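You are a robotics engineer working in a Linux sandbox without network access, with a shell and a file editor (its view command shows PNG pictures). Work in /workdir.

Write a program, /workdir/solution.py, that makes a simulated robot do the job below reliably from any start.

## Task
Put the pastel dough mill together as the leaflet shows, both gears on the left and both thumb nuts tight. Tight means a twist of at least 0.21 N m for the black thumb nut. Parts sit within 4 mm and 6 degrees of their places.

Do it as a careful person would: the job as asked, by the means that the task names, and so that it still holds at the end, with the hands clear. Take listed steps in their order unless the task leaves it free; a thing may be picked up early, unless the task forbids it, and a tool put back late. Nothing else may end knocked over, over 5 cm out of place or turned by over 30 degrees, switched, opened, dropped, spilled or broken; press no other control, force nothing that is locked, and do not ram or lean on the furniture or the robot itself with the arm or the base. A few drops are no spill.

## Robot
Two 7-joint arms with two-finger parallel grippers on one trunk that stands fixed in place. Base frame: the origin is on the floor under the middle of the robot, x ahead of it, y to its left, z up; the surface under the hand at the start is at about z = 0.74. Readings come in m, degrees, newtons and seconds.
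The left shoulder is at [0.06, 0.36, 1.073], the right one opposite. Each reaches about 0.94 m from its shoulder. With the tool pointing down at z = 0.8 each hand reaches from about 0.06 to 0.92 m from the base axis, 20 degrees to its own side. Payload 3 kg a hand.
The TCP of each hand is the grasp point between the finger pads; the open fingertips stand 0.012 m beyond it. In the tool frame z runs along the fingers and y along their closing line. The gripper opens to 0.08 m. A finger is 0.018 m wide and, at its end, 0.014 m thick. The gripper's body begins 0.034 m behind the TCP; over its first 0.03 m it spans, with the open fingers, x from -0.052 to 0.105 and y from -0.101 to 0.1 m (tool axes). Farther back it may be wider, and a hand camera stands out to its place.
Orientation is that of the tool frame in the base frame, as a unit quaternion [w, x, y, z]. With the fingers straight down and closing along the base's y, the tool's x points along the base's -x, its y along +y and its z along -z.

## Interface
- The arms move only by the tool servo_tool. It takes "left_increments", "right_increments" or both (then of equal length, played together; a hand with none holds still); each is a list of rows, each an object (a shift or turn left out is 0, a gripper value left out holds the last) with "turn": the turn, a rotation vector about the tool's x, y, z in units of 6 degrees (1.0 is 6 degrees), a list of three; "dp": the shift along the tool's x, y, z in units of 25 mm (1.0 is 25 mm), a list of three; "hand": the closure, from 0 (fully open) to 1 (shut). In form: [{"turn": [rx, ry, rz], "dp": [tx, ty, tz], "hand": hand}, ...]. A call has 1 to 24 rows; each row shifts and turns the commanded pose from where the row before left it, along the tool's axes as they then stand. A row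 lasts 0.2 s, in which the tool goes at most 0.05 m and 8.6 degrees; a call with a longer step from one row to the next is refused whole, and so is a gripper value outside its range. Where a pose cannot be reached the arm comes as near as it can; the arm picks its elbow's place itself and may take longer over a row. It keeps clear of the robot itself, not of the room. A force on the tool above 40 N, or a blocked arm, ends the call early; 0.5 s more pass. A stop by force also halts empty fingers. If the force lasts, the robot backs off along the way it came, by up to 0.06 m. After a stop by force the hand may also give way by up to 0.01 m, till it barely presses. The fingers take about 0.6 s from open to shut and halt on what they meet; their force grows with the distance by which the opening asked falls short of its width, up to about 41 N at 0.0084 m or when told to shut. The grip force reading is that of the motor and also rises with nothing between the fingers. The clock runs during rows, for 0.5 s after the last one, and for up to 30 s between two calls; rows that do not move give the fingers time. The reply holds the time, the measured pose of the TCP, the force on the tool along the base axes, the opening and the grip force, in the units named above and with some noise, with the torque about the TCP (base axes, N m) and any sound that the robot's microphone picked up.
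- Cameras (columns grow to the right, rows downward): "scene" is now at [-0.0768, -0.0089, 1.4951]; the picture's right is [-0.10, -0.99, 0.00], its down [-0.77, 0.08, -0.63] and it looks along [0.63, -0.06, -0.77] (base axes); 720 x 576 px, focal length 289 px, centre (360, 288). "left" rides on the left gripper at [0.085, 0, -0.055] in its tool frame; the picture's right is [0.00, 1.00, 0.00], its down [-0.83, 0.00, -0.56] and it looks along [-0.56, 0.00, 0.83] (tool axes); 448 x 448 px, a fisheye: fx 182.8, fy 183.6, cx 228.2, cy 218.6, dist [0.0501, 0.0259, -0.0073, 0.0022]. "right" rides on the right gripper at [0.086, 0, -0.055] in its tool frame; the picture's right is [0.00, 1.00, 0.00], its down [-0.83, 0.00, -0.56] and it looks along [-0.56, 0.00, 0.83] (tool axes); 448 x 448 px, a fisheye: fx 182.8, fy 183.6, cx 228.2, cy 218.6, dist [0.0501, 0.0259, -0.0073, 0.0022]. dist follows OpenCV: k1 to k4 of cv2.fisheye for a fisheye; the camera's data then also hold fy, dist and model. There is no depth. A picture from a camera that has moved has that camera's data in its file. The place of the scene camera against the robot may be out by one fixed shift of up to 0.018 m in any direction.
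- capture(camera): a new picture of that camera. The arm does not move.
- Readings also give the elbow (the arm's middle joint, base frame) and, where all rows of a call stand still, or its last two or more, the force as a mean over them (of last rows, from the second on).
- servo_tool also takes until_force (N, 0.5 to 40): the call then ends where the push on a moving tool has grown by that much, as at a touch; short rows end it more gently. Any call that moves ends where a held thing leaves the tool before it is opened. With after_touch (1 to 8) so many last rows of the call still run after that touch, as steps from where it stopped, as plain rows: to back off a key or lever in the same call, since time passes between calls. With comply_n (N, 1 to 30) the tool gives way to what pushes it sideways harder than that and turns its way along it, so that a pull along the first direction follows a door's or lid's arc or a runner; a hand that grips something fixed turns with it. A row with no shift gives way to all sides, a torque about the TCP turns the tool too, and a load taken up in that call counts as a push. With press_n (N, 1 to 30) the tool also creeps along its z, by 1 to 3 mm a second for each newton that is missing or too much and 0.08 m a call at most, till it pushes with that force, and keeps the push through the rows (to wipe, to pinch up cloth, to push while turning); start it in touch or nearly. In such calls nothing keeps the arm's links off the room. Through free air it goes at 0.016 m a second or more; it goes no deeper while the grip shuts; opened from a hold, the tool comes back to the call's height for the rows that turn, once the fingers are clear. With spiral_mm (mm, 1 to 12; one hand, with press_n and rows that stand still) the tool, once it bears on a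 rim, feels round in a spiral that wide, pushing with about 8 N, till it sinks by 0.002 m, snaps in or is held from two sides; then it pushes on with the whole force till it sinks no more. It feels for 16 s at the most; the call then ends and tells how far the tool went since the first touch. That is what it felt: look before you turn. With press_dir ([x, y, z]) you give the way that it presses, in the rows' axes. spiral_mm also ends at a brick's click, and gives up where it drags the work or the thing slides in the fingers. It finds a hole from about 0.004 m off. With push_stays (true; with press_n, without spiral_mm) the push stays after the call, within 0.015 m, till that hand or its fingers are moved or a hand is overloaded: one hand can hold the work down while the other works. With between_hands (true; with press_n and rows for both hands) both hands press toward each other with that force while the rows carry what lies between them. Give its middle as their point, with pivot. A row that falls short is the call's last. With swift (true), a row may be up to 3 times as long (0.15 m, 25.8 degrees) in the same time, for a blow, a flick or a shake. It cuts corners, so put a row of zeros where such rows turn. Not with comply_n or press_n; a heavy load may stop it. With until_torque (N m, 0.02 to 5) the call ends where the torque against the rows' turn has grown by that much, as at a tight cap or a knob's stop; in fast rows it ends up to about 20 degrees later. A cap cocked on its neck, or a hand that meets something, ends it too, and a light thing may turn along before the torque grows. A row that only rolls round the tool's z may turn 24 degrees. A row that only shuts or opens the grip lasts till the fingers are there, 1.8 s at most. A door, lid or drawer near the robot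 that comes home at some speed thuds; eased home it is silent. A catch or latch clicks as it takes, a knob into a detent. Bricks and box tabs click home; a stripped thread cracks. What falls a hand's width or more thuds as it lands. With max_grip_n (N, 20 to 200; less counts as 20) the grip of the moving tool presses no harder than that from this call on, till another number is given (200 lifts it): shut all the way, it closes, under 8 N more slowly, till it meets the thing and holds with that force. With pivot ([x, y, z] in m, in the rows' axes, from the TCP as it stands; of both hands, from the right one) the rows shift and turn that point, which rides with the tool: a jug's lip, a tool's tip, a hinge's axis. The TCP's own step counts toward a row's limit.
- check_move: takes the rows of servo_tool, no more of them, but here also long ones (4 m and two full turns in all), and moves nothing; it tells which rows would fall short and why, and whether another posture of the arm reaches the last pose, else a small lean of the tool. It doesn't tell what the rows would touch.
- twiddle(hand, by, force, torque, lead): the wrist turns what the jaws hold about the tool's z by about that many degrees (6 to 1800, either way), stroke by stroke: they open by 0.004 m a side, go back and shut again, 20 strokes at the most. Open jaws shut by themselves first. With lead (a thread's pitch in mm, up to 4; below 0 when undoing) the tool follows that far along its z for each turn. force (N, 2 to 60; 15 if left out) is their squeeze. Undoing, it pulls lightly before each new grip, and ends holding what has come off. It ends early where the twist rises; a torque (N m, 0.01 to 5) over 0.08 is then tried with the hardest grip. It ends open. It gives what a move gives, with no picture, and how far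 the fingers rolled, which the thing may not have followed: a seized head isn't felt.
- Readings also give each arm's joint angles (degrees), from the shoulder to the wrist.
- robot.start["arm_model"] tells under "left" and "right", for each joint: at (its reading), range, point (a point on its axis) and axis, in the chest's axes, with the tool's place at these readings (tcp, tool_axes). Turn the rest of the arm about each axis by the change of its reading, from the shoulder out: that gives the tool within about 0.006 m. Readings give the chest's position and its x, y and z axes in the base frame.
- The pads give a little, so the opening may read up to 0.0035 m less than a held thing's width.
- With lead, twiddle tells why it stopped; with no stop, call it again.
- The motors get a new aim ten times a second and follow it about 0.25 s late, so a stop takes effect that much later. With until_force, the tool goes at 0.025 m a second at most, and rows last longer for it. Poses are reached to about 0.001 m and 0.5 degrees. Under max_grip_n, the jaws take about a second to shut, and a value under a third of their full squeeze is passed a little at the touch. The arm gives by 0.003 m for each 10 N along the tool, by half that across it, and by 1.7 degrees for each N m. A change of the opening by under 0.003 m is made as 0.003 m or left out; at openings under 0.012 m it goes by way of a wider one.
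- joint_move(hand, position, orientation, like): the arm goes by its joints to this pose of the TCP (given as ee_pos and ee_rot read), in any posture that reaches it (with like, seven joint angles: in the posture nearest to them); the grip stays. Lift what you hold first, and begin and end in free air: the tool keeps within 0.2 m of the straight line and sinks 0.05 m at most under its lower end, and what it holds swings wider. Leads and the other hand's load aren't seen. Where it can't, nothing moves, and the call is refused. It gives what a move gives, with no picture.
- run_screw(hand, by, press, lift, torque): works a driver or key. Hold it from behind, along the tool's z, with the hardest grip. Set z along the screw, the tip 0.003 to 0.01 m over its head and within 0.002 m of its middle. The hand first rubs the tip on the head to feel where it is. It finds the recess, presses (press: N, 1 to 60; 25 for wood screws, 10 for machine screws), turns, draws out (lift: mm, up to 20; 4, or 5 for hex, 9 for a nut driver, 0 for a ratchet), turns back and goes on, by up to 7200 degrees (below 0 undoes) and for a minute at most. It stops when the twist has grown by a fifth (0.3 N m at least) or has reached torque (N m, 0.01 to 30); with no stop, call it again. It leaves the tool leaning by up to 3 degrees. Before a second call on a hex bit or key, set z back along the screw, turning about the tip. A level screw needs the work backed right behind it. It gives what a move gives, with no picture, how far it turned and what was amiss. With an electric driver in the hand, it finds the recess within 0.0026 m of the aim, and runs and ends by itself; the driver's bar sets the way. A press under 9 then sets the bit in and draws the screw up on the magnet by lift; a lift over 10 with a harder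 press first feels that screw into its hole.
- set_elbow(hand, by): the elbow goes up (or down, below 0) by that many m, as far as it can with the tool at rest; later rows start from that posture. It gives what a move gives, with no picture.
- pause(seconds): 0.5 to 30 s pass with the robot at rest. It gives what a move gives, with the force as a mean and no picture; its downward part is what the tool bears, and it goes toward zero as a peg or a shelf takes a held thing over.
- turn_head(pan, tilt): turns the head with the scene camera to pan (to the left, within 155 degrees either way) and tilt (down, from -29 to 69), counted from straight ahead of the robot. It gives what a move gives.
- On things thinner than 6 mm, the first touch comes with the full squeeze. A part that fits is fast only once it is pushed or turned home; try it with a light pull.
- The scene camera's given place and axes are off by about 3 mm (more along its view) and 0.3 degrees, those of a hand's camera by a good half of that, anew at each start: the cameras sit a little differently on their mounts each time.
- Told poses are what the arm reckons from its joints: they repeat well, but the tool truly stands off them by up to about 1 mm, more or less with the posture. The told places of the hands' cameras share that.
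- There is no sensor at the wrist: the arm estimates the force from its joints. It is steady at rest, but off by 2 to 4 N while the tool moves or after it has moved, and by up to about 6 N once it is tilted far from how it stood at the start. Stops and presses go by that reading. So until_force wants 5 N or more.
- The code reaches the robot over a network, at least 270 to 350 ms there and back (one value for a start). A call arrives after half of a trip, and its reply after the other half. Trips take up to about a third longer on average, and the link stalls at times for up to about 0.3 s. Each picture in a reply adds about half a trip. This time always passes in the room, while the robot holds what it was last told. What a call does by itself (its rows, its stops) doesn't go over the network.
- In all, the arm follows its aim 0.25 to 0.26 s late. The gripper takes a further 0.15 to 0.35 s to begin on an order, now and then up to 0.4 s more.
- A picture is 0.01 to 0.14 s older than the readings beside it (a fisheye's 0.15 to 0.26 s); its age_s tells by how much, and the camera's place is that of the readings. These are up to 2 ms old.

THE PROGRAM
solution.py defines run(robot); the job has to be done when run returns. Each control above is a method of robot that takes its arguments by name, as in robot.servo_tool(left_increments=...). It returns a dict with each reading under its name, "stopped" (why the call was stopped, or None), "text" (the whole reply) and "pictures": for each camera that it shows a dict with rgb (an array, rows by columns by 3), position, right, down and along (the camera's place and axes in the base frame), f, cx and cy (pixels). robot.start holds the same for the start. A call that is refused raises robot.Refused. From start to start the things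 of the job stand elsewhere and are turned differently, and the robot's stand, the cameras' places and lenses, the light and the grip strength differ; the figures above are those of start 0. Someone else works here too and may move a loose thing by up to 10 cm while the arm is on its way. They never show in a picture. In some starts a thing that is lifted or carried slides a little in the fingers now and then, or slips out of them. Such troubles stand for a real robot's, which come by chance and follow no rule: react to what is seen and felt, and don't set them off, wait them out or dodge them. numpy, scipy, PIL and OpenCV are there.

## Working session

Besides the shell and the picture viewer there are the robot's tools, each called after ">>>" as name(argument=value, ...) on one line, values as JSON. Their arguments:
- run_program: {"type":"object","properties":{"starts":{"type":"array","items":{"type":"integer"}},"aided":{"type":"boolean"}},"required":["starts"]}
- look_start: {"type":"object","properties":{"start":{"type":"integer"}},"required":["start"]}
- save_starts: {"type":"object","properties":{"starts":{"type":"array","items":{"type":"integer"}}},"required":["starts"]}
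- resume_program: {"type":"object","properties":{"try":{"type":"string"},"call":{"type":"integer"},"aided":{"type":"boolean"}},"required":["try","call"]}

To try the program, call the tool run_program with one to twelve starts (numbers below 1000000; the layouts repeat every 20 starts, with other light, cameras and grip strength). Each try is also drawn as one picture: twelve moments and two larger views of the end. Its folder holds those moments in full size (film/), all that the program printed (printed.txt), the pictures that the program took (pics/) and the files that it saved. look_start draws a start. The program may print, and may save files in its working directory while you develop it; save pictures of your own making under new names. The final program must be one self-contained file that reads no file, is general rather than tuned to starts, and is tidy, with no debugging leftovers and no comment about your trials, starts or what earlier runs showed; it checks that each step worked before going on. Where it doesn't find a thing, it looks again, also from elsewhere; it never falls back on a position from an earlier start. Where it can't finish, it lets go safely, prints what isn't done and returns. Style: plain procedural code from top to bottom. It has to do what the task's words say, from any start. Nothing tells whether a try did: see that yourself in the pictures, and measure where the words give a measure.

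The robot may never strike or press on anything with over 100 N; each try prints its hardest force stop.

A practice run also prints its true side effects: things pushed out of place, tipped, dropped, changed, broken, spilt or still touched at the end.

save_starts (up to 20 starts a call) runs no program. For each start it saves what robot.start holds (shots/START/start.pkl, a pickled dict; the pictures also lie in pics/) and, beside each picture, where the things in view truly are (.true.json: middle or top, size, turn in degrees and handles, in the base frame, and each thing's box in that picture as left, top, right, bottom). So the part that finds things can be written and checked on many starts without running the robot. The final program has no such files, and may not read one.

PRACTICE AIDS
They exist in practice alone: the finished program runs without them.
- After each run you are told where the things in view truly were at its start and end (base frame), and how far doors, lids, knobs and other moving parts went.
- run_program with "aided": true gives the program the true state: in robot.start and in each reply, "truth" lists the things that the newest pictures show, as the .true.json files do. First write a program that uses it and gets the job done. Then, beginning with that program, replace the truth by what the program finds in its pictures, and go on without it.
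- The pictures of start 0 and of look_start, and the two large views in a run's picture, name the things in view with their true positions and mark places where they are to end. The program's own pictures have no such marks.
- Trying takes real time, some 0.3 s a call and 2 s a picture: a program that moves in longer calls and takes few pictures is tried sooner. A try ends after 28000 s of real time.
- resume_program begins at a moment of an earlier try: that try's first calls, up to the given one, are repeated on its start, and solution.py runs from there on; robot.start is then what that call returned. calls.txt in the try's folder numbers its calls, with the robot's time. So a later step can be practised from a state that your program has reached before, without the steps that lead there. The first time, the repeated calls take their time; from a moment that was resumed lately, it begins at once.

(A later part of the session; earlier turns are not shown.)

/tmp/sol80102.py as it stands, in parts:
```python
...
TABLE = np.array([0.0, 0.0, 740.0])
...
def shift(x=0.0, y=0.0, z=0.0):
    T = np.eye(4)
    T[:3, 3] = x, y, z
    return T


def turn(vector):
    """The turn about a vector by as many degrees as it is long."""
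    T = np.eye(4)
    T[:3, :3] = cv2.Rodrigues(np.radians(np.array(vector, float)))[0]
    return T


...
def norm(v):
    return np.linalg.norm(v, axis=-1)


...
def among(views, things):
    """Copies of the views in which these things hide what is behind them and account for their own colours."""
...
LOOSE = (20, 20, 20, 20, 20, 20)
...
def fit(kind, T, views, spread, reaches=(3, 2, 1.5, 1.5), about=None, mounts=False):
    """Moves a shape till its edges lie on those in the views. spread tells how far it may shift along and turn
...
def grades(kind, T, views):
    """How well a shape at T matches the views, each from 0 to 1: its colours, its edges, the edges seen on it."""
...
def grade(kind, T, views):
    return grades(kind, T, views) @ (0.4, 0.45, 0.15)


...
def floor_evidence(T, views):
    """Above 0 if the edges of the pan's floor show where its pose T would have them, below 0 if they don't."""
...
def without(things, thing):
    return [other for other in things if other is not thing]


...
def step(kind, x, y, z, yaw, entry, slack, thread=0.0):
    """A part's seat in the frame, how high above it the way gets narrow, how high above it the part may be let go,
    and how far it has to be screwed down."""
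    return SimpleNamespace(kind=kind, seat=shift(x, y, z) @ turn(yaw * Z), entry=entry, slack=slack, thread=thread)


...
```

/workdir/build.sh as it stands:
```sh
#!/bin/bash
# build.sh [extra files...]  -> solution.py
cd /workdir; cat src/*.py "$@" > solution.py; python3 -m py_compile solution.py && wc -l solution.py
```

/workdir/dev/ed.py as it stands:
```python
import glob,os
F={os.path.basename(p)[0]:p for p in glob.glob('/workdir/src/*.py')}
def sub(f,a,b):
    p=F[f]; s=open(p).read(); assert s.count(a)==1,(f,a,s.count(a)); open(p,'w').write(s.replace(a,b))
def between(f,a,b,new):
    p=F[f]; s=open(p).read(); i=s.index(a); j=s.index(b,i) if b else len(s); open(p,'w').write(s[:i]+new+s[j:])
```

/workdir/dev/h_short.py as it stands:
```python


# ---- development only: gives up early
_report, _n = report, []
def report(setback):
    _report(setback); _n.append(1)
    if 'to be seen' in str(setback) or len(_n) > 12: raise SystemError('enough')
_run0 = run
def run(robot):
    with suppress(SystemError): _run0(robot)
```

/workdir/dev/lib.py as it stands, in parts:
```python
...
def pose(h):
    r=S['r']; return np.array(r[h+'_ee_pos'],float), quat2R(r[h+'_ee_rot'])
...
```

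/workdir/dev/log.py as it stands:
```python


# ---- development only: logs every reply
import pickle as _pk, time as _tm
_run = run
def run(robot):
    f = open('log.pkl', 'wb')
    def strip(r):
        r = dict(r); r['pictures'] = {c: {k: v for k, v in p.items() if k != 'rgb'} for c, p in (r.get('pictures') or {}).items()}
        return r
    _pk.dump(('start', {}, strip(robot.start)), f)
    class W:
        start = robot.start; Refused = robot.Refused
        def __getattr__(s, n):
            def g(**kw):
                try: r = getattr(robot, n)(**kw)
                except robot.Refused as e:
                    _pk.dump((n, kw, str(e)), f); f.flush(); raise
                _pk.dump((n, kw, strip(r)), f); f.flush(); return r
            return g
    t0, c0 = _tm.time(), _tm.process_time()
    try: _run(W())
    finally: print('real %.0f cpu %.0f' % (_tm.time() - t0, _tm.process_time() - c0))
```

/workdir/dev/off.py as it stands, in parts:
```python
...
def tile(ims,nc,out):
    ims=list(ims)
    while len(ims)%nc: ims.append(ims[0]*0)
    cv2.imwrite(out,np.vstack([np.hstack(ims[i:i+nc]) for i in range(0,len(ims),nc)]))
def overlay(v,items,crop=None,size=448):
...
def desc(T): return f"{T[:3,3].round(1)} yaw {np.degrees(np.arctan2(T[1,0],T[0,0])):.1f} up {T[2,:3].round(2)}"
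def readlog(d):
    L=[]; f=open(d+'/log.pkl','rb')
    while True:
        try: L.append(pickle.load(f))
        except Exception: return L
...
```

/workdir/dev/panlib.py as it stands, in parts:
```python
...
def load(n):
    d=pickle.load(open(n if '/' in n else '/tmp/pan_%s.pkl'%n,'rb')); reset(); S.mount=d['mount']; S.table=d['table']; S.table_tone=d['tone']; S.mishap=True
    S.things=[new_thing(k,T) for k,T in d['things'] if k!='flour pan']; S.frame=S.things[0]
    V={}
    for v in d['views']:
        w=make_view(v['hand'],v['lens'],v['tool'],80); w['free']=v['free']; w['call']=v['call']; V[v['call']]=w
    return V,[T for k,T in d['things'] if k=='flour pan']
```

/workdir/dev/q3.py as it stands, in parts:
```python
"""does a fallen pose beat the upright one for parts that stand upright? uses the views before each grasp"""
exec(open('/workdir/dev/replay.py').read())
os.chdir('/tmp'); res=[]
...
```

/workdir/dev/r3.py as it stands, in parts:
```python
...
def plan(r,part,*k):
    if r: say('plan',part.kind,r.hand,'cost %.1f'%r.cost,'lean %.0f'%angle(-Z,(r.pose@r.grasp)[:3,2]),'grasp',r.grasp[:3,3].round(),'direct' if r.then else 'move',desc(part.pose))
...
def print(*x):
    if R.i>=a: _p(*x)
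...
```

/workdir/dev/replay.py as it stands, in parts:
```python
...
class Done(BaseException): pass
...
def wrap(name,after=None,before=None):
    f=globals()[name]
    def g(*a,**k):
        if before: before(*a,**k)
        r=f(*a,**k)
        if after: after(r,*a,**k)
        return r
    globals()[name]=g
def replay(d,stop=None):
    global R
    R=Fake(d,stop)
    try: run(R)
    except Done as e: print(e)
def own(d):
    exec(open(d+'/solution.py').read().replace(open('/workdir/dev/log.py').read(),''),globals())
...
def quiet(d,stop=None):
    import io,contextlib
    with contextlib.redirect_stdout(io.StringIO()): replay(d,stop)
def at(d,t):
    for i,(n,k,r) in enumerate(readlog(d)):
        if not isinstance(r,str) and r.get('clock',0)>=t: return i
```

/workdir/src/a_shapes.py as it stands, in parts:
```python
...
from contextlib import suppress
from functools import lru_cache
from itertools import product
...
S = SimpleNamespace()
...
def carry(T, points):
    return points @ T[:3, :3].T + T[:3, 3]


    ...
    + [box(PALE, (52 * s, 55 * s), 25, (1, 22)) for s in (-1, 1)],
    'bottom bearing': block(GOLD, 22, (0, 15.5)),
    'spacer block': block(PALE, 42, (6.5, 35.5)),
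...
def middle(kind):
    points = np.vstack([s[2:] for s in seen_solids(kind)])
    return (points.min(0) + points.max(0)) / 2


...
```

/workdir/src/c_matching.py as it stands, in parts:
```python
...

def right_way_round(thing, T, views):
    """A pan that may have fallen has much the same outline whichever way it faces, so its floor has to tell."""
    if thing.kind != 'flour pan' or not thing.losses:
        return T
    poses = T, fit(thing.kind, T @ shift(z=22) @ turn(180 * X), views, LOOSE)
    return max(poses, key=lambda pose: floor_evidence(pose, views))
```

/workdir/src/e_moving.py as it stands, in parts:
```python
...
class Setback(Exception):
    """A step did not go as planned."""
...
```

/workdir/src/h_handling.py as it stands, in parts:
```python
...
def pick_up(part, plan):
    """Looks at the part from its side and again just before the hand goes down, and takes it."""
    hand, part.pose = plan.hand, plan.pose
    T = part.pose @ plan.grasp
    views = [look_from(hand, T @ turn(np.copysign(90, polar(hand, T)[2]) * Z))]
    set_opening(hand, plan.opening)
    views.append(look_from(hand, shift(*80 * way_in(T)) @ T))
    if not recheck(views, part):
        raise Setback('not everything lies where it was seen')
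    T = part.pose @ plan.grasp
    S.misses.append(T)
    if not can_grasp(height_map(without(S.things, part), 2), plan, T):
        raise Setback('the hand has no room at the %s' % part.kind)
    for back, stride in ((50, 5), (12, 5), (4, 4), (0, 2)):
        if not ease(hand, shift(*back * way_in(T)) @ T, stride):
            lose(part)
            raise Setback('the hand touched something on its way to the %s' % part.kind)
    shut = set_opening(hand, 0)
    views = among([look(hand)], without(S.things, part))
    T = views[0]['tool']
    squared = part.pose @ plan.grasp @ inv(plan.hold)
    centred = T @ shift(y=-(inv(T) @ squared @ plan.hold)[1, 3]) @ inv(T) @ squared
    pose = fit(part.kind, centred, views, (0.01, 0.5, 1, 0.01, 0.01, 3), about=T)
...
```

```bash
cd /workdir; sed -n 60,135p src/a_shapes.py; cat > /tmp/q2.py <<'E'
exec(open('/workdir/dev/replay.py').read())
d='/workdir/runs/064_start38'; os.chdir('/tmp'); own(d); rec=[]
def aft(r,views,target=None):
    if target is not None and target.kind=='bottom bearing': rec.append((S.read['clock'],target.pose.copy(),among(views,without(S.things,target)),{h:T.copy() for h,T in S.mount.items()}))
wrap('recheck',aft)
def aft2(r,part,seat): pass
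_rw=right_way_round; rec2=[]
def right_way_round(thing,T,views):
    if thing.kind=='bottom bearing' and thing.losses: rec2.append((S.read['clock'],T.copy(),views,{h:T.copy() for h,T in S.mount.items()}))
    return _rw(thing,T,views)
quiet(d,at(d,545))
pickle.dump((rec,rec2),open('/tmp/bb38.pkl','wb'))
ims=[]
for t,T,views,m in sorted(rec+rec2,key=lambda r:r[0]):
    print(round(t),desc(T),len(views))
    for v in views[:3]:
        im=overlay(v,[],(carry(T,middle('bottom bearing')),32),200); cv2.putText(im,str(round(t)),(2,14),0,.5,(255,0,0)); ims.append(im)
tile(ims,6,'/workdir/viz/bb.png')
E
timeout 550 python3 /tmp/q2.py
```

```text
# ---------------------------------------------------------------- shapes

GREEN, RED, GOLD, BLACK, PALE, WOOD, STEEL, BARE, HOLE, SPACE = range(10)
SIGNS = list(product((-1, 1), repeat=2))


def box(colour, xs, ys, zs):
    """A solid is (colour, the axis about which it is round, its low corner, its high corner)."""
    spans = np.array([sorted(s) if np.ndim(s) else (-s, s) for s in (xs, ys, zs)], float)
    return colour, None, spans[:, 0], spans[:, 1]


def rod(colour, axis, span, radius, centre=(0, 0)):
    spans = [(c - radius, c + radius) for c in centre]
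    spans.insert(axis, span)
    return (colour, axis) + box(colour, *spans)[2:]


def block(colour, height, bridge):
    return ([box(colour, 6.5, 10.5, bridge)]
            + [box(colour, (6.5 * s, 12.5 * s), 10.5, (0, height)) for s in (-1, 1)]
            + [box(colour, (12.5 * s, 18 * s), (7.5 * t, 10.5 * t), (0, height)) for s, t in SIGNS])


def roller(end):
    return [rod(STEEL, 0, (-61, 61), 20), rod(STEEL, 0, (-90, end), 6), rod(BLACK, 0, (-99, -90), 20)]


SHAPES = {
    'frame': [box(GREEN, 62, 115, (0, 8)), box(GOLD, (-61, -57.5), 45, (8, 24))]
    + [box(GREEN, (13.5 * s, 31.5 * s), (68.5 * t, 81.5 * t), (8, 128)) for s, t in SIGNS]
    + [box(GREEN, 13.5, (68.5 * s, 81.5 * s), (8, 40)) for s in (-1, 1)]
    + [box(SPACE, *spans, (8, 11)) for s in (-1, 1) for spans in (((29 * s, 31 * s), 58), (31, (56 * s, 58 * s)))]
    + [rod(STEEL, 2, (128, 144.5), 3.7, (-22 * s, 75 * s)) for s in (-1, 1)]
    + [rod(STEEL, 2, (8, 9), 3.6, (51.3 * s, 104.7 * t)) for s, t in SIGNS],
    'leaflet': [box(PALE, 210, (0, 298), (-1, 0))]
    + [box(SPACE, 212, (13 * k, 298 - 29 * k), (-25 * k - 25, -25 * k - 1)) for k in range(7)],
    'roller rest': [box(WOOD, (69 * s, 81 * s), 62, (0, 34)) for s in (-1, 1)]
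    + [box(WOOD, 69, (32 * s, 48 * s), (0, 8)) for s in (-1, 1)]
    + [box(WOOD, (69 * s, 81 * s), (y * t, (y + 9) * t), (34, 43)) for s, t in SIGNS for y in (24, 47)],
    'plate rest': [box(WOOD, (34 * s, 46 * s), 40, (0, 14)) for s in (-1, 1)] + [box(WOOD, 34, 12, (0, 4))],
    'flour pan': [box(PALE, 55, 28, (0, 1))] + [box(PALE, 55, (25 * s, 28 * s), (1, 22)) for s in (-1, 1)]
    + [box(PALE, (52 * s, 55 * s), 25, (1, 22)) for s in (-1, 1)],
    'bottom bearing': block(GOLD, 22, (0, 15.5)),
    'spacer block': block(PALE, 42, (6.5, 35.5)),
    'top bearing': block(RED, 22, (6.5, 22)) + [rod(RED, 2, (22, 43), 7)],
    'plain roller': roller(87),
    'hand wheel roller': roller(96) + [rod(RED, 0, (96, 103.5), 34.5), rod(SPACE, 0, (103.5, 134), 29)],
    'top plate': [box(GREEN, 92, 29, (0, 8))]
    + [rod(HOLE, 2, (0, 8), 8.7, (75 * s, 0)) for s in (-1, 1)]
    + [rod(HOLE, 2, (0, 8), 4.5, (75 * s, 22 * s)) for s in (-1, 1)],
    'thumb nut': [rod(BLACK, 2, (0, 12), 10.5), rod(BLACK, 2, (12, 25), 15.4), rod(HOLE, 2, (0, 25), 4)],
}
ROLLERS = ('plain roller', 'hand wheel roller')
BLOCKS = ('bottom bearing', 'spacer block', 'top bearing')
PALM = [box(SPACE, 22, 101.5, (-70, -34)), box(SPACE, 32, 104, (-105, -70)), box(SPACE, (-52, -22), 16, (-80, -34))]
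WRIST = [box(SPACE, (77, 108), 12, (-80, -60)), box(SPACE, (84, 103), 12, (-60, -50)),
         box(SPACE, (30, 77), 4, (-97, -71)), rod(SPACE, 2, (-130, -100), 46), rod(SPACE, 2, (-260, -130), 56)]
WRIST_JOINT = rod(SPACE, 1, (-60, 130), 52, (88, -207))


def fingers(opening):
    steps = ((0, 14, 12, -6), (0, 20, -6, -16), (4, 27, -16, -34))
    return [box(SPACE, 9, ((opening / 2 + a) * s, (opening / 2 + b) * s), (z0, z1))
            for a, b, z0, z1 in steps for s in (-1, 1)]


def seen_solids(kind):
    return [s for s in SHAPES[kind] if s[0] < HOLE]


def inside(solids, points):
    found = np.zeros(len(points), bool)
    for _, axis, lo, hi in solids:
        u = (2 * points - lo - hi) / (hi - lo)
        found |= (np.abs(u).max(1) < 1) & (axis is None or (u * u).sum(1) - u[:, axis] ** 2 < 1)
164 [565.4   1.1  -0.1] yaw -161.5 up [-0.  0.  1.] 2
210 [457.7  24.9  39.8] yaw 179.3 up [ 0. -0.  1.] 3
226 [457.9  24.9  40.2] yaw 0.3 up [-0.  0.  1.] 3
240 [ 603.1 -110.6    0.4] yaw -147.1 up [-0.  0.  1.] 2
270 [ 516.7 -124.8    8. ] yaw 127.0 up [-0. -0.  1.] 3
335 [ 538.4 -113.6   23.5] yaw -74.5 up [-0.01  0.66 -0.75] 3
361 [ 538.5 -113.5   23.6] yaw -74.0 up [-0.01  0.66 -0.75] 2
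398 [ 639.7 -399.5   22. ] yaw -178.7 up [-0.  0. -1.] 2
438 [ 599.9 -487.    18. ] yaw -162.7 up [ 1. -0. -0.] 2
475 [ 561.2 -599.6    0. ] yaw -120.1 up [0. 0. 1.] 2
522 [ 458.3 -125.4   39.6] yaw -0.2 up [-0. -0.  1.] 3
```

View /workdir/viz/bb.png

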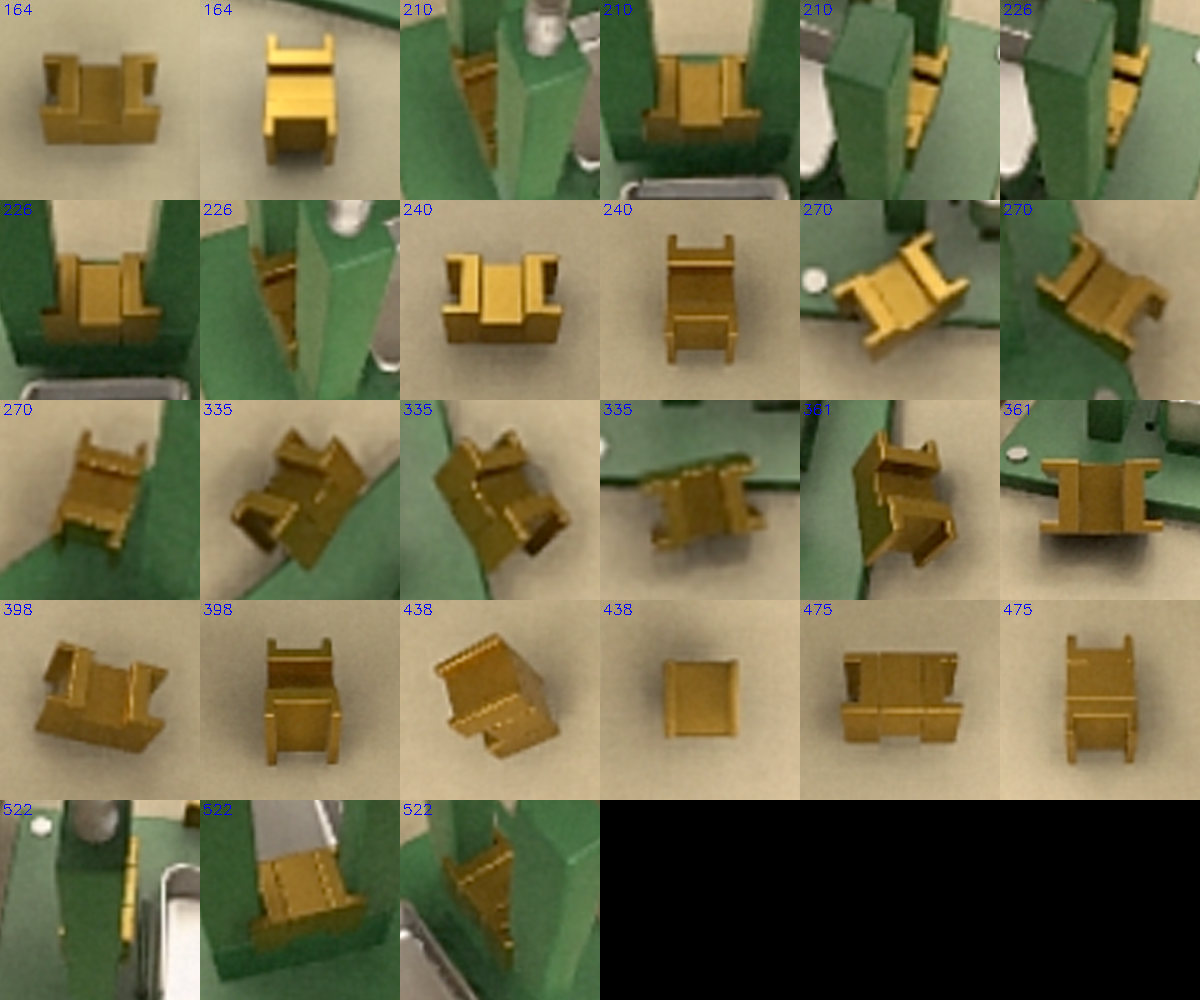

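```bash
cd /workdir; cat > /tmp/q3.py <<'E'
exec(open('/workdir/dev/off.py').read())
rec,rec2=pickle.load(open('/tmp/bb38.pkl','rb'))
k='bottom bearing'
for t,T,views,m in sorted(rec+rec2,key=lambda r:r[0]):
    S.mount=m; out=[]
    for a in (0,90,180,270):
        P=fit(k,T@shift(z=11)@turn(a*X)@shift(z=-11),views,LOOSE,(2,1.5,1.5))
        out.append('%5.2f:%.2f %s'%(P[2,2],grade(k,P,views),grades(k,P,views).round(2)))
    print(round(t),len(views),' | '.join(out))
E
timeout 300 python3 /tmp/q3.py; for d in runs/0[3-6]*; do [ -f $d/story.txt ] && grep -H "bottom bearing.*up" $d/story.txt | grep -v "0.0,1.0 " ; done | cut -c1-110
```

```text
164 2  1.00:0.83 [0.9  0.77 0.84] |  0.00:0.56 [0.74 0.41 0.49] | -1.00:0.76 [0.85 0.71 0.65] |  0.00:0.61 [0.81 0.46 0.5 ]
210 3  1.00:0.80 [0.83 0.79 0.74] | -0.02:0.64 [0.79 0.54 0.54] | -1.00:0.74 [0.83 0.72 0.59] |  0.01:0.66 [0.77 0.62 0.5 ]
226 3  1.00:0.78 [0.83 0.73 0.81] |  0.00:0.60 [0.75 0.51 0.49] | -1.00:0.70 [0.82 0.61 0.62] | -0.01:0.61 [0.78 0.49 0.54]
240 2  1.00:0.84 [0.92 0.77 0.85] | -0.00:0.59 [0.79 0.44 0.52] | -1.00:0.77 [0.89 0.7  0.65] |  0.03:0.57 [0.76 0.44 0.5 ]
270 3  1.00:0.79 [0.79 0.74 0.93] |  0.04:0.58 [0.67 0.5  0.59] | -1.00:0.74 [0.79 0.69 0.75] | -0.01:0.57 [0.65 0.48 0.59]
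335 3 -0.75:0.77 [0.84 0.7  0.77] | -0.68:0.66 [0.79 0.52 0.71] |  0.76:0.83 [0.87 0.76 0.94] |  0.68:0.62 [0.75 0.47 0.72]
361 2 -0.73:0.75 [0.84 0.68 0.7 ] | -0.69:0.56 [0.66 0.5  0.49] |  0.73:0.82 [0.87 0.75 0.9 ] |  0.69:0.57 [0.64 0.52 0.52]
398 2 -1.00:0.79 [0.89 0.73 0.69] |  0.01:0.56 [0.77 0.39 0.52] |  1.00:0.85 [0.93 0.77 0.89] | -0.01:0.59 [0.81 0.42 0.53]
438 2 -0.01:0.75 [0.9  0.58 0.85] |  0.00:0.65 [0.86 0.43 0.75] |  0.01:0.79 [0.9  0.65 0.88] |  0.01:0.67 [0.87 0.45 0.81]
475 2  1.00:0.78 [0.88 0.68 0.79] | -0.01:0.63 [0.81 0.48 0.59] | -1.00:0.86 [0.93 0.8  0.8 ] |  0.00:0.62 [0.78 0.49 0.56]
522 3  1.00:0.62 [0.67 0.56 0.7 ] |  0.00:0.55 [0.73 0.41 0.5 ] | -1.00:0.66 [0.72 0.64 0.6 ] | -0.02:0.52 [0.65 0.41 0.51]
runs/049_start22/story.txt:418 bottom bearing 88,21,22 up-0.0,-0.0,-1.0 False w21/21 ln44
runs/049_start22/story.txt:468 bottom bearing 212,-91,18 up-1.0,0.0,0.0 False w21/21 ln26
runs/049_start22/story.txt:510 bottom bearing 71,389,18 up-1.0,0.0,0.0 False w21/21 ln50
runs/049_start25/story.txt:391 bottom bearing 157,33,11 up0.0,1.0,0.0 False w36/36 ln34
runs/049_start28/story.txt:439 bottom bearing 47,-235,11 up0.0,1.0,0.0 False w36/36 ln2
runs/049_start28/story.txt:479 bottom bearing 47,-236,10 up0.0,1.0,0.0 False w36/36 ln2
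runs/049_start28/story.txt:517 bottom bearing 173,-438,11 up0.0,1.0,-0.0 False w36/36 ln34
runs/049_start31/story.txt:298 bottom bearing -196,54,11 up0.0,1.0,0.0 False w36/36 ln2
runs/049_start31/story.txt:334 bottom bearing -174,131,10 up0.0,1.0,0.0 False w36/36 ln34
runs/049_start32/story.txt:269 bottom bearing -4,-75,123 up-0.5,0.0,0.9 True w21/21 ln32
runs/049_start35/story.txt:256 bottom bearing -2,155,10 up0.0,1.0,-0.0 False w36/36 ln6
runs/049_start35/story.txt:302 bottom bearing 62,421,11 up0.0,1.0,0.0 False w36/36 ln42
runs/049_start37/story.txt:313 bottom bearing 163,-80,19 up-1.0,0.0,0.0 False w22/22 ln14
runs/049_start37/story.txt:358 bottom bearing 41,220,18 up-1.0,0.0,0.0 False w21/21 ln34
runs/053_start25/story.txt:388 bottom bearing 162,38,23 up0.0,0.0,-1.0 False w21/21 ln28
runs/053_start25/story.txt:434 bottom bearing 161,37,22 up0.0,0.0,-1.0 False w21/21 ln4
runs/053_start25/story.txt:483 bottom bearing 167,-13,11 up-0.0,1.0,0.0 False w22/22 ln4
runs/053_start25/story.txt:520 bottom bearing 163,-44,11 up0.0,1.0,0.0 False w36/36 ln6
runs/053_start25/story.txt:761 bottom bearing 203,-84,11 up-0.0,-1.0,0.0 False w22/22 ln8
runs/053_start25/story.txt:796 bottom bearing 221,-130,11 up-0.0,-1.0,0.0 False w36/36 ln6
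runs/053_start25/story.txt:878 bottom bearing 217,-216,11 up-0.0,1.0,0.0 False w36/36 ln6
runs/053_start25/story.txt:924 bottom bearing 198,-199,11 up0.0,-1.0,0.0 False w22/22 ln0
runs/053_start25/story.txt:966 bottom bearing 222,-104,11 up-0.0,-1.0,-0.0 False w36/36 ln2
runs/053_start25/story.txt:1011 bottom bearing 199,-184,11 up0.0,1.0,-0.0 False w36/36 ln34
runs/053_start27/story.txt:197 bottom bearing -51,122,18 up-1.0,-0.0,0.0 False w21/21 ln34
runs/053_start27/story.txt:348 bottom bearing -17,261,18 up-1.0,-0.0,0.0 False w21/21 ln26
runs/053_start27/story.txt:398 bottom bearing -13,332,18 up-1.0,-0.0,0.0 False w21/21 ln34
runs/053_start36/story.txt:346 bottom bearing 84,55,18 up-1.0,-0.0,-0.0 False w22/22 ln18
runs/053_start36/story.txt:381 bottom bearing 73,290,18 up-1.0,0.0,-0.0 False w21/21 ln34
runs/053_start36/story.txt:410 bottom bearing 51,289,18 up-1.0,-0.0,0.0 False w21/21 ln26
runs/053_start36/story.txt:449 bottom bearing 61,379,18 up-1.0,-0.0,-0.0 False w21/21 ln50
runs/064_start24/story.txt:342 bottom bearing 123,43,22 up0.0,0.0,-1.0 False w36/36 ln4
runs/064_start24/story.txt:382 bottom bearing 72,260,22 up0.0,-0.0,-1.0 False w21/21 ln44
runs/064_start24/story.txt:419 bottom bearing -8,311,19 up-1.0,0.0,-0.0 False w21/21 ln42
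runs/064_start25/story.txt:318 bottom bearing 48,43,19 up0.0,1.0,0.0 False w36/36 ln34
runs/064_start27/story.txt:188 bottom bearing -57,143,11 up0.0,1.0,-0.0 False w36/36 ln6
runs/064_start27/story.txt:326 bottom bearing 22,242,11 up-0.0,-1.0,-0.0 False w22/22 ln0
runs/064_start27/story.txt:362 bottom bearing 33,450,11 up0.0,-1.0,-0.0 False w36/36 ln34
runs/064_start27/story.txt:438 bottom bearing 90,5,22 up-0.0,-0.0,-1.0 False w36/36 ln4
runs/064_start27/story.txt:476 bottom bearing 22,230,22 up-0.0,0.0,-1.0 False w21/21 ln44
runs/064_start27/story.txt:501 bottom bearing 22,230,22 up-0.0,0.0,-1.0 False w21/21 ln28
runs/064_start27/story.txt:858 bottom bearing 22,439,18 up1.0,0.0,0.0 False w21/21 ln50
runs/064_start28/story.txt:826 bottom bearing 74,-230,10 up-0.0,1.0,0.0 False w36/39 ln6
runs/064_start28/story.txt:1046 bottom bearing -102,-217,10 up-0.0,1.0,-0.0 False w36/36 ln34
runs/064_start36/story.txt:369 bottom bearing 83,-168,11 up-0.0,-1.0,-0.0 False w22/22 ln0
runs/064_start36/story.txt:404 bottom bearing 212,-224,11 up-0.0,-1.0,-0.0 False w36/36 ln34
runs/064_start38/story.txt:348 bottom bearing 80,-63,24 up-0.0,0.7,-0.8 False w36/36 ln29
runs/064_start38/story.txt:387 bottom bearing 182,-350,22 up-0.0,0.0,-1.0 False w21/21 ln28
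runs/064_start38/story.txt:424 bottom bearing 142,-439,18 up1.0,-0.0,-0.0 False w21/21 ln50
```

```bash
cd /workdir; cat > dev/bbflip.py <<'E'
"""margin of a bottom bearing's believed pose over the upturned one, against the true tilt"""
exec(open('/workdir/dev/replay.py').read())
d='/workdir/'+sys.argv[1]; os.chdir('/tmp'); own(d); k='bottom bearing'; out=[]; tilts={}
def note(tag,thing,T,views):
    if thing.kind!=k: return
    c=carry(T,middle(k)); tilt=None
    for n,kw,r in R.L[:R.i+1][::-1]:
        hit=[x for x in (r.get('truth') or [] if not isinstance(r,str) else []) if x['name']==k and norm(np.array(x['centre'])*1000-TABLE-c)<10]
        if hit: tilt=hit[0]['tilt']; break
    P=fit(k,T@shift(z=22)@turn(180*X),views,LOOSE)
    out.append('%s%d up%+.1f/%s %+.2f'%(tag,len(views),T[2,2],'?' if tilt is None else '%+.1f'%np.cos(np.radians(tilt)),grade(k,T,views)-grade(k,P,views)))
wrap('recheck',lambda r,views,target=None: target is not None and any(target is t for t in S.things) and note('pick',target,target.pose,among(views,without(S.things,target))))
wrap('right_way_round',None,lambda thing,T,views: thing.losses and note('rw',thing,T,views))
def stop(step):
    if step.kind=='hand wheel roller': raise Done('')
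wrap('do_step',None,stop)
quiet(d); print(sys.argv[1],'; '.join(out))
E
for p in "064_start24 064_start27" "064_start25 064_start36" "064_start29 064_start30"; do for d in $p; do timeout 180 python3 dev/bbflip.py runs/$d & done; wait; done
```

```text
runs/064_start24 pick2 up+1.0/+1.0 +0.06; rw3 up+1.0/+1.0 +0.03; pick2 up+1.0/+1.0 +0.06; rw3 up+1.0/+1.0 +0.04; pick2 up+1.0/+1.0 +0.05; rw3 up-1.0/? +0.04; pick2 up-1.0/? +0.09; pick2 up-1.0/-1.0 +0.05; pick2 up+0.0/+0.0 +0.04; pick2 up+1.0/+1.0 +0.06; rw3 up+1.0/+1.0 +0.07
runs/064_start27 pick2 up+1.0/+1.0 +0.07; rw3 up+0.0/+0.0 +0.04; pick2 up+0.0/+0.0 +0.11; pick2 up+1.0/+1.0 +0.07; pick2 up+1.0/+1.0 +0.04; pick2 up+0.0/+0.0 +0.12; pick2 up+0.0/+0.0 +0.13; pick2 up+1.0/+1.0 +0.04; rw3 up-1.0/? +0.05; pick2 up-1.0/? +0.10; pick2 up-1.0/-1.0 +0.07; pick2 up-0.0/+0.0 +0.04; pick2 up+1.0/+1.0 +0.05; rw3 up+1.0/+1.0 +0.06
runs/064_start25 pick2 up+1.0/+1.0 +0.05; rw3 up+1.0/+1.0 +0.05; pick2 up+1.0/+1.0 +0.07; rw3 up+1.0/+1.0 +0.06; pick2 up+1.0/+1.0 +0.06; rw3 up+0.0/+0.0 +0.08; pick2 up+0.0/+0.0 +0.08; pick2 up+1.0/+1.0 +0.07; rw3 up+1.0/+1.0 +0.06
runs/064_start36 pick2 up+1.0/+1.0 +0.05; rw3 up+1.0/+1.0 +0.05; rw3 up+1.0/+1.0 +0.06; pick2 up+1.0/+1.0 +0.05; rw3 up-0.0/+0.0 +0.09; rw3 up-0.0/+0.0 +0.09; rw3 up-0.0/+0.0 +0.09; pick2 up-0.0/+0.0 +0.10; pick2 up-0.0/+0.0 +0.11; pick2 up+1.0/+1.0 +0.07; rw3 up+1.0/+1.0 +0.08
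runs/064_start30 pick2 up+1.0/+1.0 +0.05; rw3 up+1.0/+1.0 +0.04; rw3 up+1.0/+1.0 +0.06; pick2 up+1.0/+1.0 +0.07; rw3 up+1.0/+1.0 +0.04; pick2 up+1.0/+1.0 +0.07; rw3 up+1.0/+1.0 +0.04
runs/064_start29 pick2 up+1.0/+1.0 +0.05; rw3 up+1.0/+1.0 +0.06; rw3 up+1.0/+1.0 +0.06; pick2 up+1.0/+1.0 +0.05; rw3 up+1.0/+1.0 +0.04; pick2 up+1.0/+1.0 +0.07; rw3 up+1.0/+1.0 +0.07
```

```bash
cd /workdir; for d in runs/0[3-6]*; do [ -f $d/log.pkl ] && grep -q "def right_way_round" $d/solution.py && ! grep -q "_ST = " $d/solution.py && grep -lE "flour pan (slipped|has|sits|is not)|flo " $d/printed.txt; done; for d in runs/0[3-6]*; do [ -f $d/story.txt ] && grep -H "flour pan.*up" $d/story.txt; done | cut -c1-110 | head -30
```

```text
runs/040_start20/printed.txt
runs/040_start25/printed.txt
runs/040_start28/printed.txt
runs/040_start34/printed.txt
runs/048_start143/printed.txt
```

```bash
cd /workdir; cat > dev/panflip.py <<'E'
exec(open('/workdir/dev/replay.py').read())
d='/workdir/'+sys.argv[1]; os.chdir('/tmp'); own(d); k='flour pan'; out=[]
def note(tag,thing,T,views):
    if thing.kind!=k: return
    P=fit(k,T@shift(z=22)@turn(180*X),views,LOOSE)
    out.append('%s%d up%+.1f %+.0f'%(tag,len(views),T[2,2],floor_evidence(T,views)-floor_evidence(P,views)))
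wrap('recheck',lambda r,views,target=None: target is not None and any(target is t for t in S.things) and note('pick',target,target.pose,among(views,without(S.things,target))))
wrap('right_way_round',None,lambda thing,T,views: thing.losses and note('rw',thing,T,views))
def stop(step):
    if step.kind!=k: raise Done('')
wrap('do_step',None,stop)
quiet(d); print(sys.argv[1],'; '.join(out))
E
for p in "040_start20 040_start25" "040_start28 040_start34" "048_start143 064_start21" "064_start33 064_start37" "064_start39 064_start28"; do for d in $p; do timeout 110 python3 dev/panflip.py runs/$d 2>&1 | tail -1 & done; wait; done; head -c 600 runs/040_start2[058]/printed.txt runs/040_start34/printed.txt
```

```text
AttributeError: 'str' object has no attribute 'losses'
AttributeError: 'str' object has no attribute 'losses'
AttributeError: 'str' object has no attribute 'losses'
AttributeError: 'str' object has no attribute 'losses'
AttributeError: 'str' object has no attribute 'losses'
runs/064_start21 pick2 up+1.0 +150
runs/064_start33 pick2 up+1.0 +153; rw3 up+1.0 +80; pick2 up+1.0 +148; rw3 up+1.0 +119
runs/064_start37 pick2 up+1.0 +84; pick2 up+1.0 +151
runs/064_start28 pick2 up+1.0 +80
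runs/064_start39 pick2 up+1.0 +117; pick2 up+1.0 +141
==> runs/040_start20/printed.txt <==
135 drop tilt -111,271,160 up0.1,0.2,1.0
   flour -123,273,0 up0.0,0.0,1.0 move w56/56 ln8
   203 the hand has no room at the flour pan
   flour -121,273,-1 up0.0,0.1,1.0 move w56/56 ln8
   flour 22,570,0 up0.0,0.0,1.0 move w56/56 ln0
   275 the flour pan slipped out of the fingers
   flour -75,569,0 up-0.0,-0.0,1.0 move w56/56 ln0
   hand  111,-66,27 up0.1,-0.0,1.0 move w40/40 ln29
   367 the fingers did not get the hand wheel r
   plain -85,-252,40 up-0.0,0.0,1.0 move w40/40 ln0
   botto -11,218,1 up0.0,0.0,1.0 move w21/21 ln0
   top p -129,-2,14 up-0.0,-0.0,1.0 move w58/58 ln0
   500 there 
==> runs/040_start25/printed.txt <==
126 drop way 4,140,156 up0.0,-0.0,1.0
   flour 0,166,1 up-0.0,-0.0,1.0 move w56/56 ln8
   flour 52,230,0 up-0.0,0.0,1.0 fit
239 drop over -1,1,123 up0.0,0.0,1.0
   flour -0,0,9 up-0.0,0.0,1.0 fit
   284 the flour pan slipped out of the fingers
   flour -2,3,9 up-0.0,0.0,1.0 fit
336 drop tilt 9,8,160 up-0.3,0.4,0.9
   flour 63,9,7 up-0.0,-0.2,1.0 fit
383 drop way 65,8,105 up0.0,-0.2,1.0
   flour 99,13,1 up0.0,-0.0,1.0 move w56/56 ln24
   flour 52,230,0 up-0.0,0.0,1.0 fit
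== flour pan True 515
The mill is together.
real 710 cpu 133

==> runs/040_start28/printed.txt <==
130 drop over -1,-0,132 up0.0,0.0,1.0
   flour -5,-2,11 up-0.0,-0.0,1.0 fit
178 drop way -4,-1,138 up-0.0,-0.0,1.0
   flour -8,3,15 up0.0,0.2,1.0 move w2/2 ln14
   234 the hand has no room at the flour pan
   flour -10,1,16 up0.0,0.2,1.0 move w2/5 ln7
   265 the fingers did not get the flour pan as
   flour -11,4,15 up0.0,0.2,1.0 move w56/56 ln16
   flour 12,290,0 up-0.0,0.0,1.0 fit
364 drop over -0,-1,162 up-0.0,0.0,1.0
   flour -1,0,9 up-0.0,0.0,1.0 fit
413 drop tilt -3,-7,167 up0.3,-0.2,0.9
   flour -13,-3,15 up0.0,-0.1,1.0 move w2/2 ln5
   471 the flour pan slipped out of the fingers
   ha
==> runs/040_start34/printed.txt <==
131 drop over -0,1,123 up0.0,0.0,1.0
   flour 9,-2,15 up0.0,0.2,1.0 move w2/2 ln14
   flour 162,-30,0 up0.0,0.0,1.0 fit
257 drop tilt 150,-16,167 up-0.4,0.3,0.9
   flour 131,-0,1 up0.0,0.0,1.0 fit
314 drop over -0,1,122 up0.0,0.0,1.0
   flour -1,0,9 up0.0,-0.0,1.0 fit
366 drop over -0,-1,141 up-0.0,-0.0,1.0
   flour -0,-0,9 up-0.0,0.0,1.0 fit
   416 the flour pan slipped out of the fingers
   flour -1,1,9 up0.0,0.0,1.0 fit
== flour pan True 496
The mill is together.
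real 687 cpu 117
```

```bash
cd /workdir; cat > /tmp/e.py <<'E'
exec(open('/workdir/dev/ed.py').read())
s=open('/workdir/src/c_matching.py').read()
i=s.index('def right_way_round')
open('/workdir/src/c_matching.py','w').write(s[:i]+'''def right_way_round(thing, T, views):
    """A pan or a bottom bearing that may have fallen has much the same outline whichever way up it lies, so the
    pan's floor or the bearing's notch has to tell."""
    evidence = {'flour pan': floor_evidence, 'bottom bearing': partial(grade, 'bottom bearing')}.get(thing.kind)
    if not evidence or not thing.losses:
        return T
    upturned = fit(thing.kind, T @ shift(z=22) @ turn(180 * X), views, LOOSE)
    return upturned if evidence(upturned, views) > evidence(T, views) + 0.01 else T
''')
sub('h',"""        raise Setback('not everything lies where it was seen')
    T = part.pose @ plan.grasp
""","""        raise Setback('not everything lies where it was seen')
    pose = right_way_round(part, part.pose, among(views, without(S.things, part)))
    if pose is not part.pose:
        part.pose = pose
        raise Setback('the %s lies the other way up' % part.kind)
    T = part.pose @ plan.grasp
""")
sub('a','import lru_cache','import lru_cache, partial')
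E
python3 /tmp/e.py; sed -n 1,30p src/a_shapes.py; tail -12 runs/064_start25/story.txt | head -3; grep -v '!! no' runs/064_start25/story.txt | tail -6;  grep -v '!! no' runs/064_start37/story.txt | tail -4; grep -v '!! no' runs/064_start33/story.txt | tail -3; cat src/e_moving.py
```

```text
"""Puts the pastel dough mill together in the order of its leaflet.

Lengths are in mm and angles in degrees. Poses are 4 x 4 matrices in the robot's base frame, with z counted
from the table top. Things are found by matching their shapes to the pictures of the two hand cameras.
"""
from contextlib import suppress
from functools import lru_cache, partial
from itertools import product
from types import SimpleNamespace

import cv2
import numpy as np
from scipy.spatial.transform import Rotation

TABLE = np.array([0.0, 0.0, 740.0])
X, Y, Z = np.eye(3)
NUT_PITCH, FIRST_TURN, LAST_TURN = 1.25, 54, 45
TIGHT_TWIST, STOP_TWIST, NUT_GRIP = 0.21, 0.3, 30
S = SimpleNamespace()


# ---------------------------------------------------------------- poses

def shift(x=0.0, y=0.0, z=0.0):
    T = np.eye(4)
    T[:3, 3] = x, y, z
    return T


def turn(vector):
1762 !! no top bearing could be got hold of as it lay
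1805 !! no top bearing could be got hold of as it lay
1850 !! no top bearing could be got hold of as it lay
1046 drop -85,156,46 up0.0,-0.0,1.0
1069 top bearing -83,186,1 up0.0,-0.0,1.0 True w14/14 ln0
1134 top bearing 133,236,0 up-0.0,0.0,1.0 True w14/14 ln0
1161 drop 6,-68,172 up0.0,-0.0,1.0
1183 top plate -140,-15,15 up-0.0,0.0,1.0 False w58/58 ln8
1326 top plate 132,-250,0 up-0.0,0.0,1.0 False w58/58 ln0
1200 top bearing 30,194,26 up-0.9,-0.0,-0.5 False w21/21 ln1
1245 top bearing -88,239,18 up-1.0,-0.0,0.0 False w21/21 ln50
1285 top bearing -88,360,0 up-0.0,0.0,1.0 True w14/14 ln0
1314 drop 12,20,173 up-0.0,0.0,1.0
1035 drop -22,75,135 up-0.0,-0.0,1.0
1266 thumb nut -189,-336,1 up-0.0,0.0,1.0 True w31/31 ln0
1295 drop -10,-158,119 up-0.0,0.0,1.0


# ---------------------------------------------------------------- moving the arms

SIDE = {'left': 1, 'right': -1}
OTHER = {'left': 'right', 'right': 'left'}
MAP_CORNER, MAP_CELL, MAP_SIZE = np.array([0.0, -900.0]), 1.5, (800, 1200)
MOST_STRAIN, UTMOST_STRAIN = 5, 8


class Setback(Exception):
    """A step did not go as planned."""


def tool(hand):
    T = shift(*(np.array(S.read[hand + '_ee_pos']) * 1000 - TABLE))
    T[:3, :3] = Rotation.from_quat(np.roll(S.read[hand + '_ee_rot'], -1)).as_matrix()
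    return T


def opening(hand):
    return S.read[hand + '_width'] * 1000


def call(name, **arguments):
    """Calls one of the robot's controls, keeps its readings and notices when the held part is gone."""
    try:
        reply = getattr(S.robot, name)(**arguments)
    except S.robot.Refused as refusal:
        raise Setback('a call was refused: %s' % refusal)
    S.read.update(reply)
    part = S.held
    if part and ('left the tool' in (reply.get('stopped') or '') or opening(part.hand) < part.width - 5):
        part.pose, S.held = tool(part.hand) @ part.grip, None
        lose(part)
        raise Setback('the %s slipped out of the fingers' % part.kind)
    return reply


def look(hand):
    return make_view(hand, call('capture', camera=hand)['pictures'][hand], tool(hand), opening(hand))


def set_opening(hand, width, **options):
    """Opens or shuts the fingers. Tells whether that went without a stop."""
    S.shut[hand] = width == 0
    rows = [{'hand': float(np.clip(1 - width / 80, 0, 1))}]
    return not call('servo_tool', **{hand + '_increments': rows}, **options)['stopped']


def rows_through(poses):
    steps = [inv(A) @ B for A, B in zip(poses, poses[1:])]
    return [{'dp': (T[:3, 3] / 25).tolist(), 'turn': (turn_of(T) / 6).tolist()} for T in steps]


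def line(A, B, stride, swing):
    """Poses from A to B, at most stride mm and swing degrees apart."""
    way, spin = B[:3, 3] - A[:3, 3], turn_of(inv(A) @ B)
    count = max(1, int(np.ceil(max(norm(way) / stride, norm(spin) / swing))))
    return [shift(*way * k / count) @ A @ turn(spin * k / count) for k in range(1, count + 1)]


def follow(hand, poses, **options):
    """Takes the hand through the poses. Tells whether it got to the last one."""
    poses = [tool(hand)] + poses
    for k in range(0, len(poses) - 1, 24):
        stopped = call('servo_tool', **{hand + '_increments': rows_through(poses[k:k + 25])}, **options)['stopped']
        miss = inv(poses[k:k + 25][-1]) @ tool(hand)
        if stopped or norm(miss[:3, 3]) > 10 or norm(turn_of(miss)) > 3:
            return False
    return True


def ease(hand, goal, stride=5.0):
    """Moves straight and slowly, and stops at a touch. Tells whether the hand got there."""
    return follow(hand, line(tool(hand), goal, stride, 2), until_force=9)


def map_cells(points):
    cells = np.clip((points[..., :2] - MAP_CORNER) / MAP_CELL, 0, np.array(MAP_SIZE) - 1).astype(np.int32)
    return cells[..., 0], cells[..., 1]


def height_map(things, margin):
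    """The height of the highest thing within margin of each place on the table."""
    heights = np.zeros(MAP_SIZE, np.float32)
    for thing in things:
        points = carry(thing.pose, cloud(thing.kind, 2.0))
        np.maximum.at(heights, map_cells(points), points[:, 2] + 12 * (thing.kind == 'leaflet'))
    return grow(heights, max(1, round(margin / MAP_CELL)))


def headroom(heights, points):
    return (points[:, 2] - heights[map_cells(points)]).min()


@lru_cache(None)
def hand_points(width):
    return np.vstack([skin(solid, 4) for solid in fingers(width)] + [skin(solid, 6) for solid in PALM + WRIST[:3]]
                     + [skin(solid, 12) for solid in WRIST[3:]])


@lru_cache(None)
def joint_points(play):
    return np.vstack([carry(turn(swivel * Z), skin(WRIST_JOINT, 13)) for swivel in range(-play, play + 1, 30)])


def arm_points(hand, T, width):
    """Points all over the hand at pose T and on the wrist joint behind it. That joint stands toward the elbow,
    with some play, as the arm picks the elbow's place itself."""
    wrist = carry(T, -207 * Z)
    back = np.r_[0.55 * ((60, 360 * SIDE[hand]) - wrist[:2]), 500 - wrist[2]] @ T[:3, :3]
    joint = T @ turn(np.degrees(np.arctan2(back[1], back[0])) * Z)
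    return np.vstack([carry(T, hand_points(round(width))), carry(joint, joint_points(30 if T[2, 2] < -0.88 else 60))])


def polar(hand, T):
    """A tool pose as distance and bearing from the shoulder, roll from the middle of its range, height and lean."""
    x, y = T[:2, 3] - (60, 360 * SIDE[hand])
    bearing = np.degrees(np.arctan2(y, x))
    axis = np.array([T[1, 2], -T[0, 2], 0])
    lean = axis / (norm(axis) + 1e-12) * angle(-Z, T[:3, 2])
    level = turn(-lean) @ T
    roll = np.degrees(np.arctan2(-level[1, 0], -level[0, 0])) - bearing + 45 * SIDE[hand]
    return np.r_[np.hypot(x, y), bearing, (roll + 180) % 360 - 180, T[2, 3], lean[:2]]


def from_polar(hand, radius, bearing, roll, z, lean_x=0.0, lean_y=0.0):
    x, y = radius * np.cos(np.radians(bearing)), radius * np.sin(np.radians(bearing))
    yaw = bearing + roll - 45 * SIDE[hand]
    return shift(60 + x, 360 * SIDE[hand] + y, z) @ turn((lean_x, lean_y, 0)) @ turn(yaw * Z) @ DOWN


def strain(hand, T):
    """How awkward a tool pose is for an arm: too far out, too close in, too far across the body, too near the end
    of the wrist's roll, or like one on the way to which the arm was held up."""
    radius, bearing, roll = polar(hand, T @ shift(z=-207))[:3]
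    excess = np.array([radius - 690, 400 - radius, -bearing * SIDE[hand] - 55, abs(roll) - 120]) / (40, 45, 10, 16)
    barred = any(arm == hand and norm(B[:2, 3] - T[:2, 3]) < 90 and np.trace(B[:3, :3].T @ T[:3, :3]) > 2.5
                 for arm, B in S.barred)
    return np.sum(np.maximum(excess, 0) ** 2) + UTMOST_STRAIN * barred


def arc(hand, A, B, stride, swing):
    """Poses from A to B that swing round the shoulder and keep the wrist within its range."""
    a, b = polar(hand, A), polar(hand, B)
    d = b - a
    length = norm(np.r_[d[0], np.radians(d[1]) * max(a[0], b[0]), d[3]])
    count = max(1, int(np.ceil(max(length / stride, np.hypot(d[1] + d[2], norm(d[4:])) / swing))))
    return [from_polar(hand, *(a + d * k / count)) for k in range(1, count + 1)]


def paced(poses, stride, swing):
    """Rows along a finely divided path, which speed up and slow down gently and let the arm come to rest."""
    fine = [poses[0]] + [T for A, B in zip(poses, poses[1:]) for T in line(A, B, 1.5, 0.5)]
    work = np.cumsum([0] + [max(norm(B[:3, 3] - A[:3, 3]) / stride, norm(turn_of(inv(A) @ B)) / swing)
                            for A, B in zip(fine, fine[1:])])
    pace = np.ones(int(np.ceil(work[-1])) + 1)
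    pace[[0, -1]] = 0.5
    marks = np.searchsorted(work, np.cumsum(pace) / pace.sum() * work[-1] - 1e-9)
    return [fine[min(k, len(fine) - 1)] for k in marks] + [fine[-1]] * 3


def travel(hand, goal):
    """Takes the hand over everything on the way, to a pose or to a safe height above it. A load goes so high that
    the fingers would pass over it if it fell."""
    load = S.held if S.held and S.held.hand == hand else None
    heights = np.maximum(height_map(S.things, 14), 0 if load else 70)
    path = [tool(hand)] + arc(hand, tool(hand), goal, 10, 5)
    need = []
    for T in path:
        points = arm_points(hand, T, opening(hand))
        if load:
            fall = shift(z=-24 if load.kind in ROLLERS else -12)
            points = np.vstack([points, carry(fall @ T @ load.grip, cloud(load.kind, 4.0))])
        need.append(max(T[2, 3] + 16 - headroom(heights, points), 0 if load else T[2, 3]))
    order = np.arange(len(need))
    need = np.minimum(np.maximum.accumulate(need), np.maximum.accumulate(need[::-1])[::-1])
    need[0] = max(need[0], path[0][2, 3])
    need = (need - 14 * np.maximum(np.abs(order - order[:, None]) - 1, 0)).max(1)
    route = [path[0]] + [shift(z=z - T[2, 3]) @ T for z, T in zip(need, path)]
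    if not follow(hand, paced(route, *((22, 6) if load else (38, 7.8)))):
        S.barred.append((hand, goal))
        raise Setback('the %s arm was held up on its way' % hand)


def within_reach(hand, poses):
    """Whether the arm can go through these poses in turn."""
    poses = [tool(hand)] + poses
    path = poses[:1] + [T for A, B in zip(poses, poses[1:]) for T in arc(hand, A, B, 250, 70)]
    try:
        return 'every row is in reach' in S.robot.check_move(**{hand + '_increments': rows_through(path)})['text']
    except S.robot.Refused:
        return False


def park(hand):
    goal = shift(400, 620 * SIDE[hand], 350) @ DOWN
    if norm(tool(hand)[:3, 3] - goal[:3, 3]) > 30:
        travel(hand, goal)


def untwist(hand):
    """Brings an arm whose elbow has wandered far round back into a posture like its first."""
    if abs(S.read[hand + '_joint angles'][2]) > 55:
        park(hand)
        pose = dict(position=S.read[hand + '_ee_pos'], orientation=S.read[hand + '_ee_rot'])
        with suppress(Setback):
            call('joint_move', hand=hand, like=S.robot.start[hand + '_joint angles'], **pose)


def look_from(hand, T):
    park(OTHER[hand])
    travel(hand, T)
    return look(hand)
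```

```bash
cd /workdir; awk 'NR>=112 && NR<=124' runs/064_start38/calls.txt | cut -c1-110; timeout 100 python3 - <<'E'
exec(open('/workdir/dev/off.py').read())
L=readlog('runs/064_start38')
for i in range(112,120): print(i,L[i][0],L[i][2].get('clock') if not isinstance(L[i][2],str) else '')
E
```

```text
112 292.2 s servo_tool
113 297.9 s servo_tool
114 300.6 s servo_tool
115 306.2 s servo_tool
116 307.7 s servo_tool
117 309.2 s servo_tool
118 311.9 s servo_tool
119 317.9 s servo_tool
120 319.1 s servo_tool
121 324.1 s servo_tool
122 324.5 s capture
123 329.4 s servo_tool
124 329.8 s capture
112 servo_tool 292.2
113 servo_tool 297.9
114 servo_tool 300.6
115 servo_tool 306.2
116 servo_tool 307.7
117 servo_tool 309.2
118 servo_tool 311.9
119 servo_tool 317.9
```

```bash
cd /workdir; timeout 300 python3 dev/mkresume.py runs/064_start38 117 2; cp dev/h_state.py dev/h_state_38.py; ./build.sh dev/h_state_38.py dev/h_short.py dev/log.py
```

```text
seated 2 missing ['bottom bearing'] held None
1763 solution.py
```

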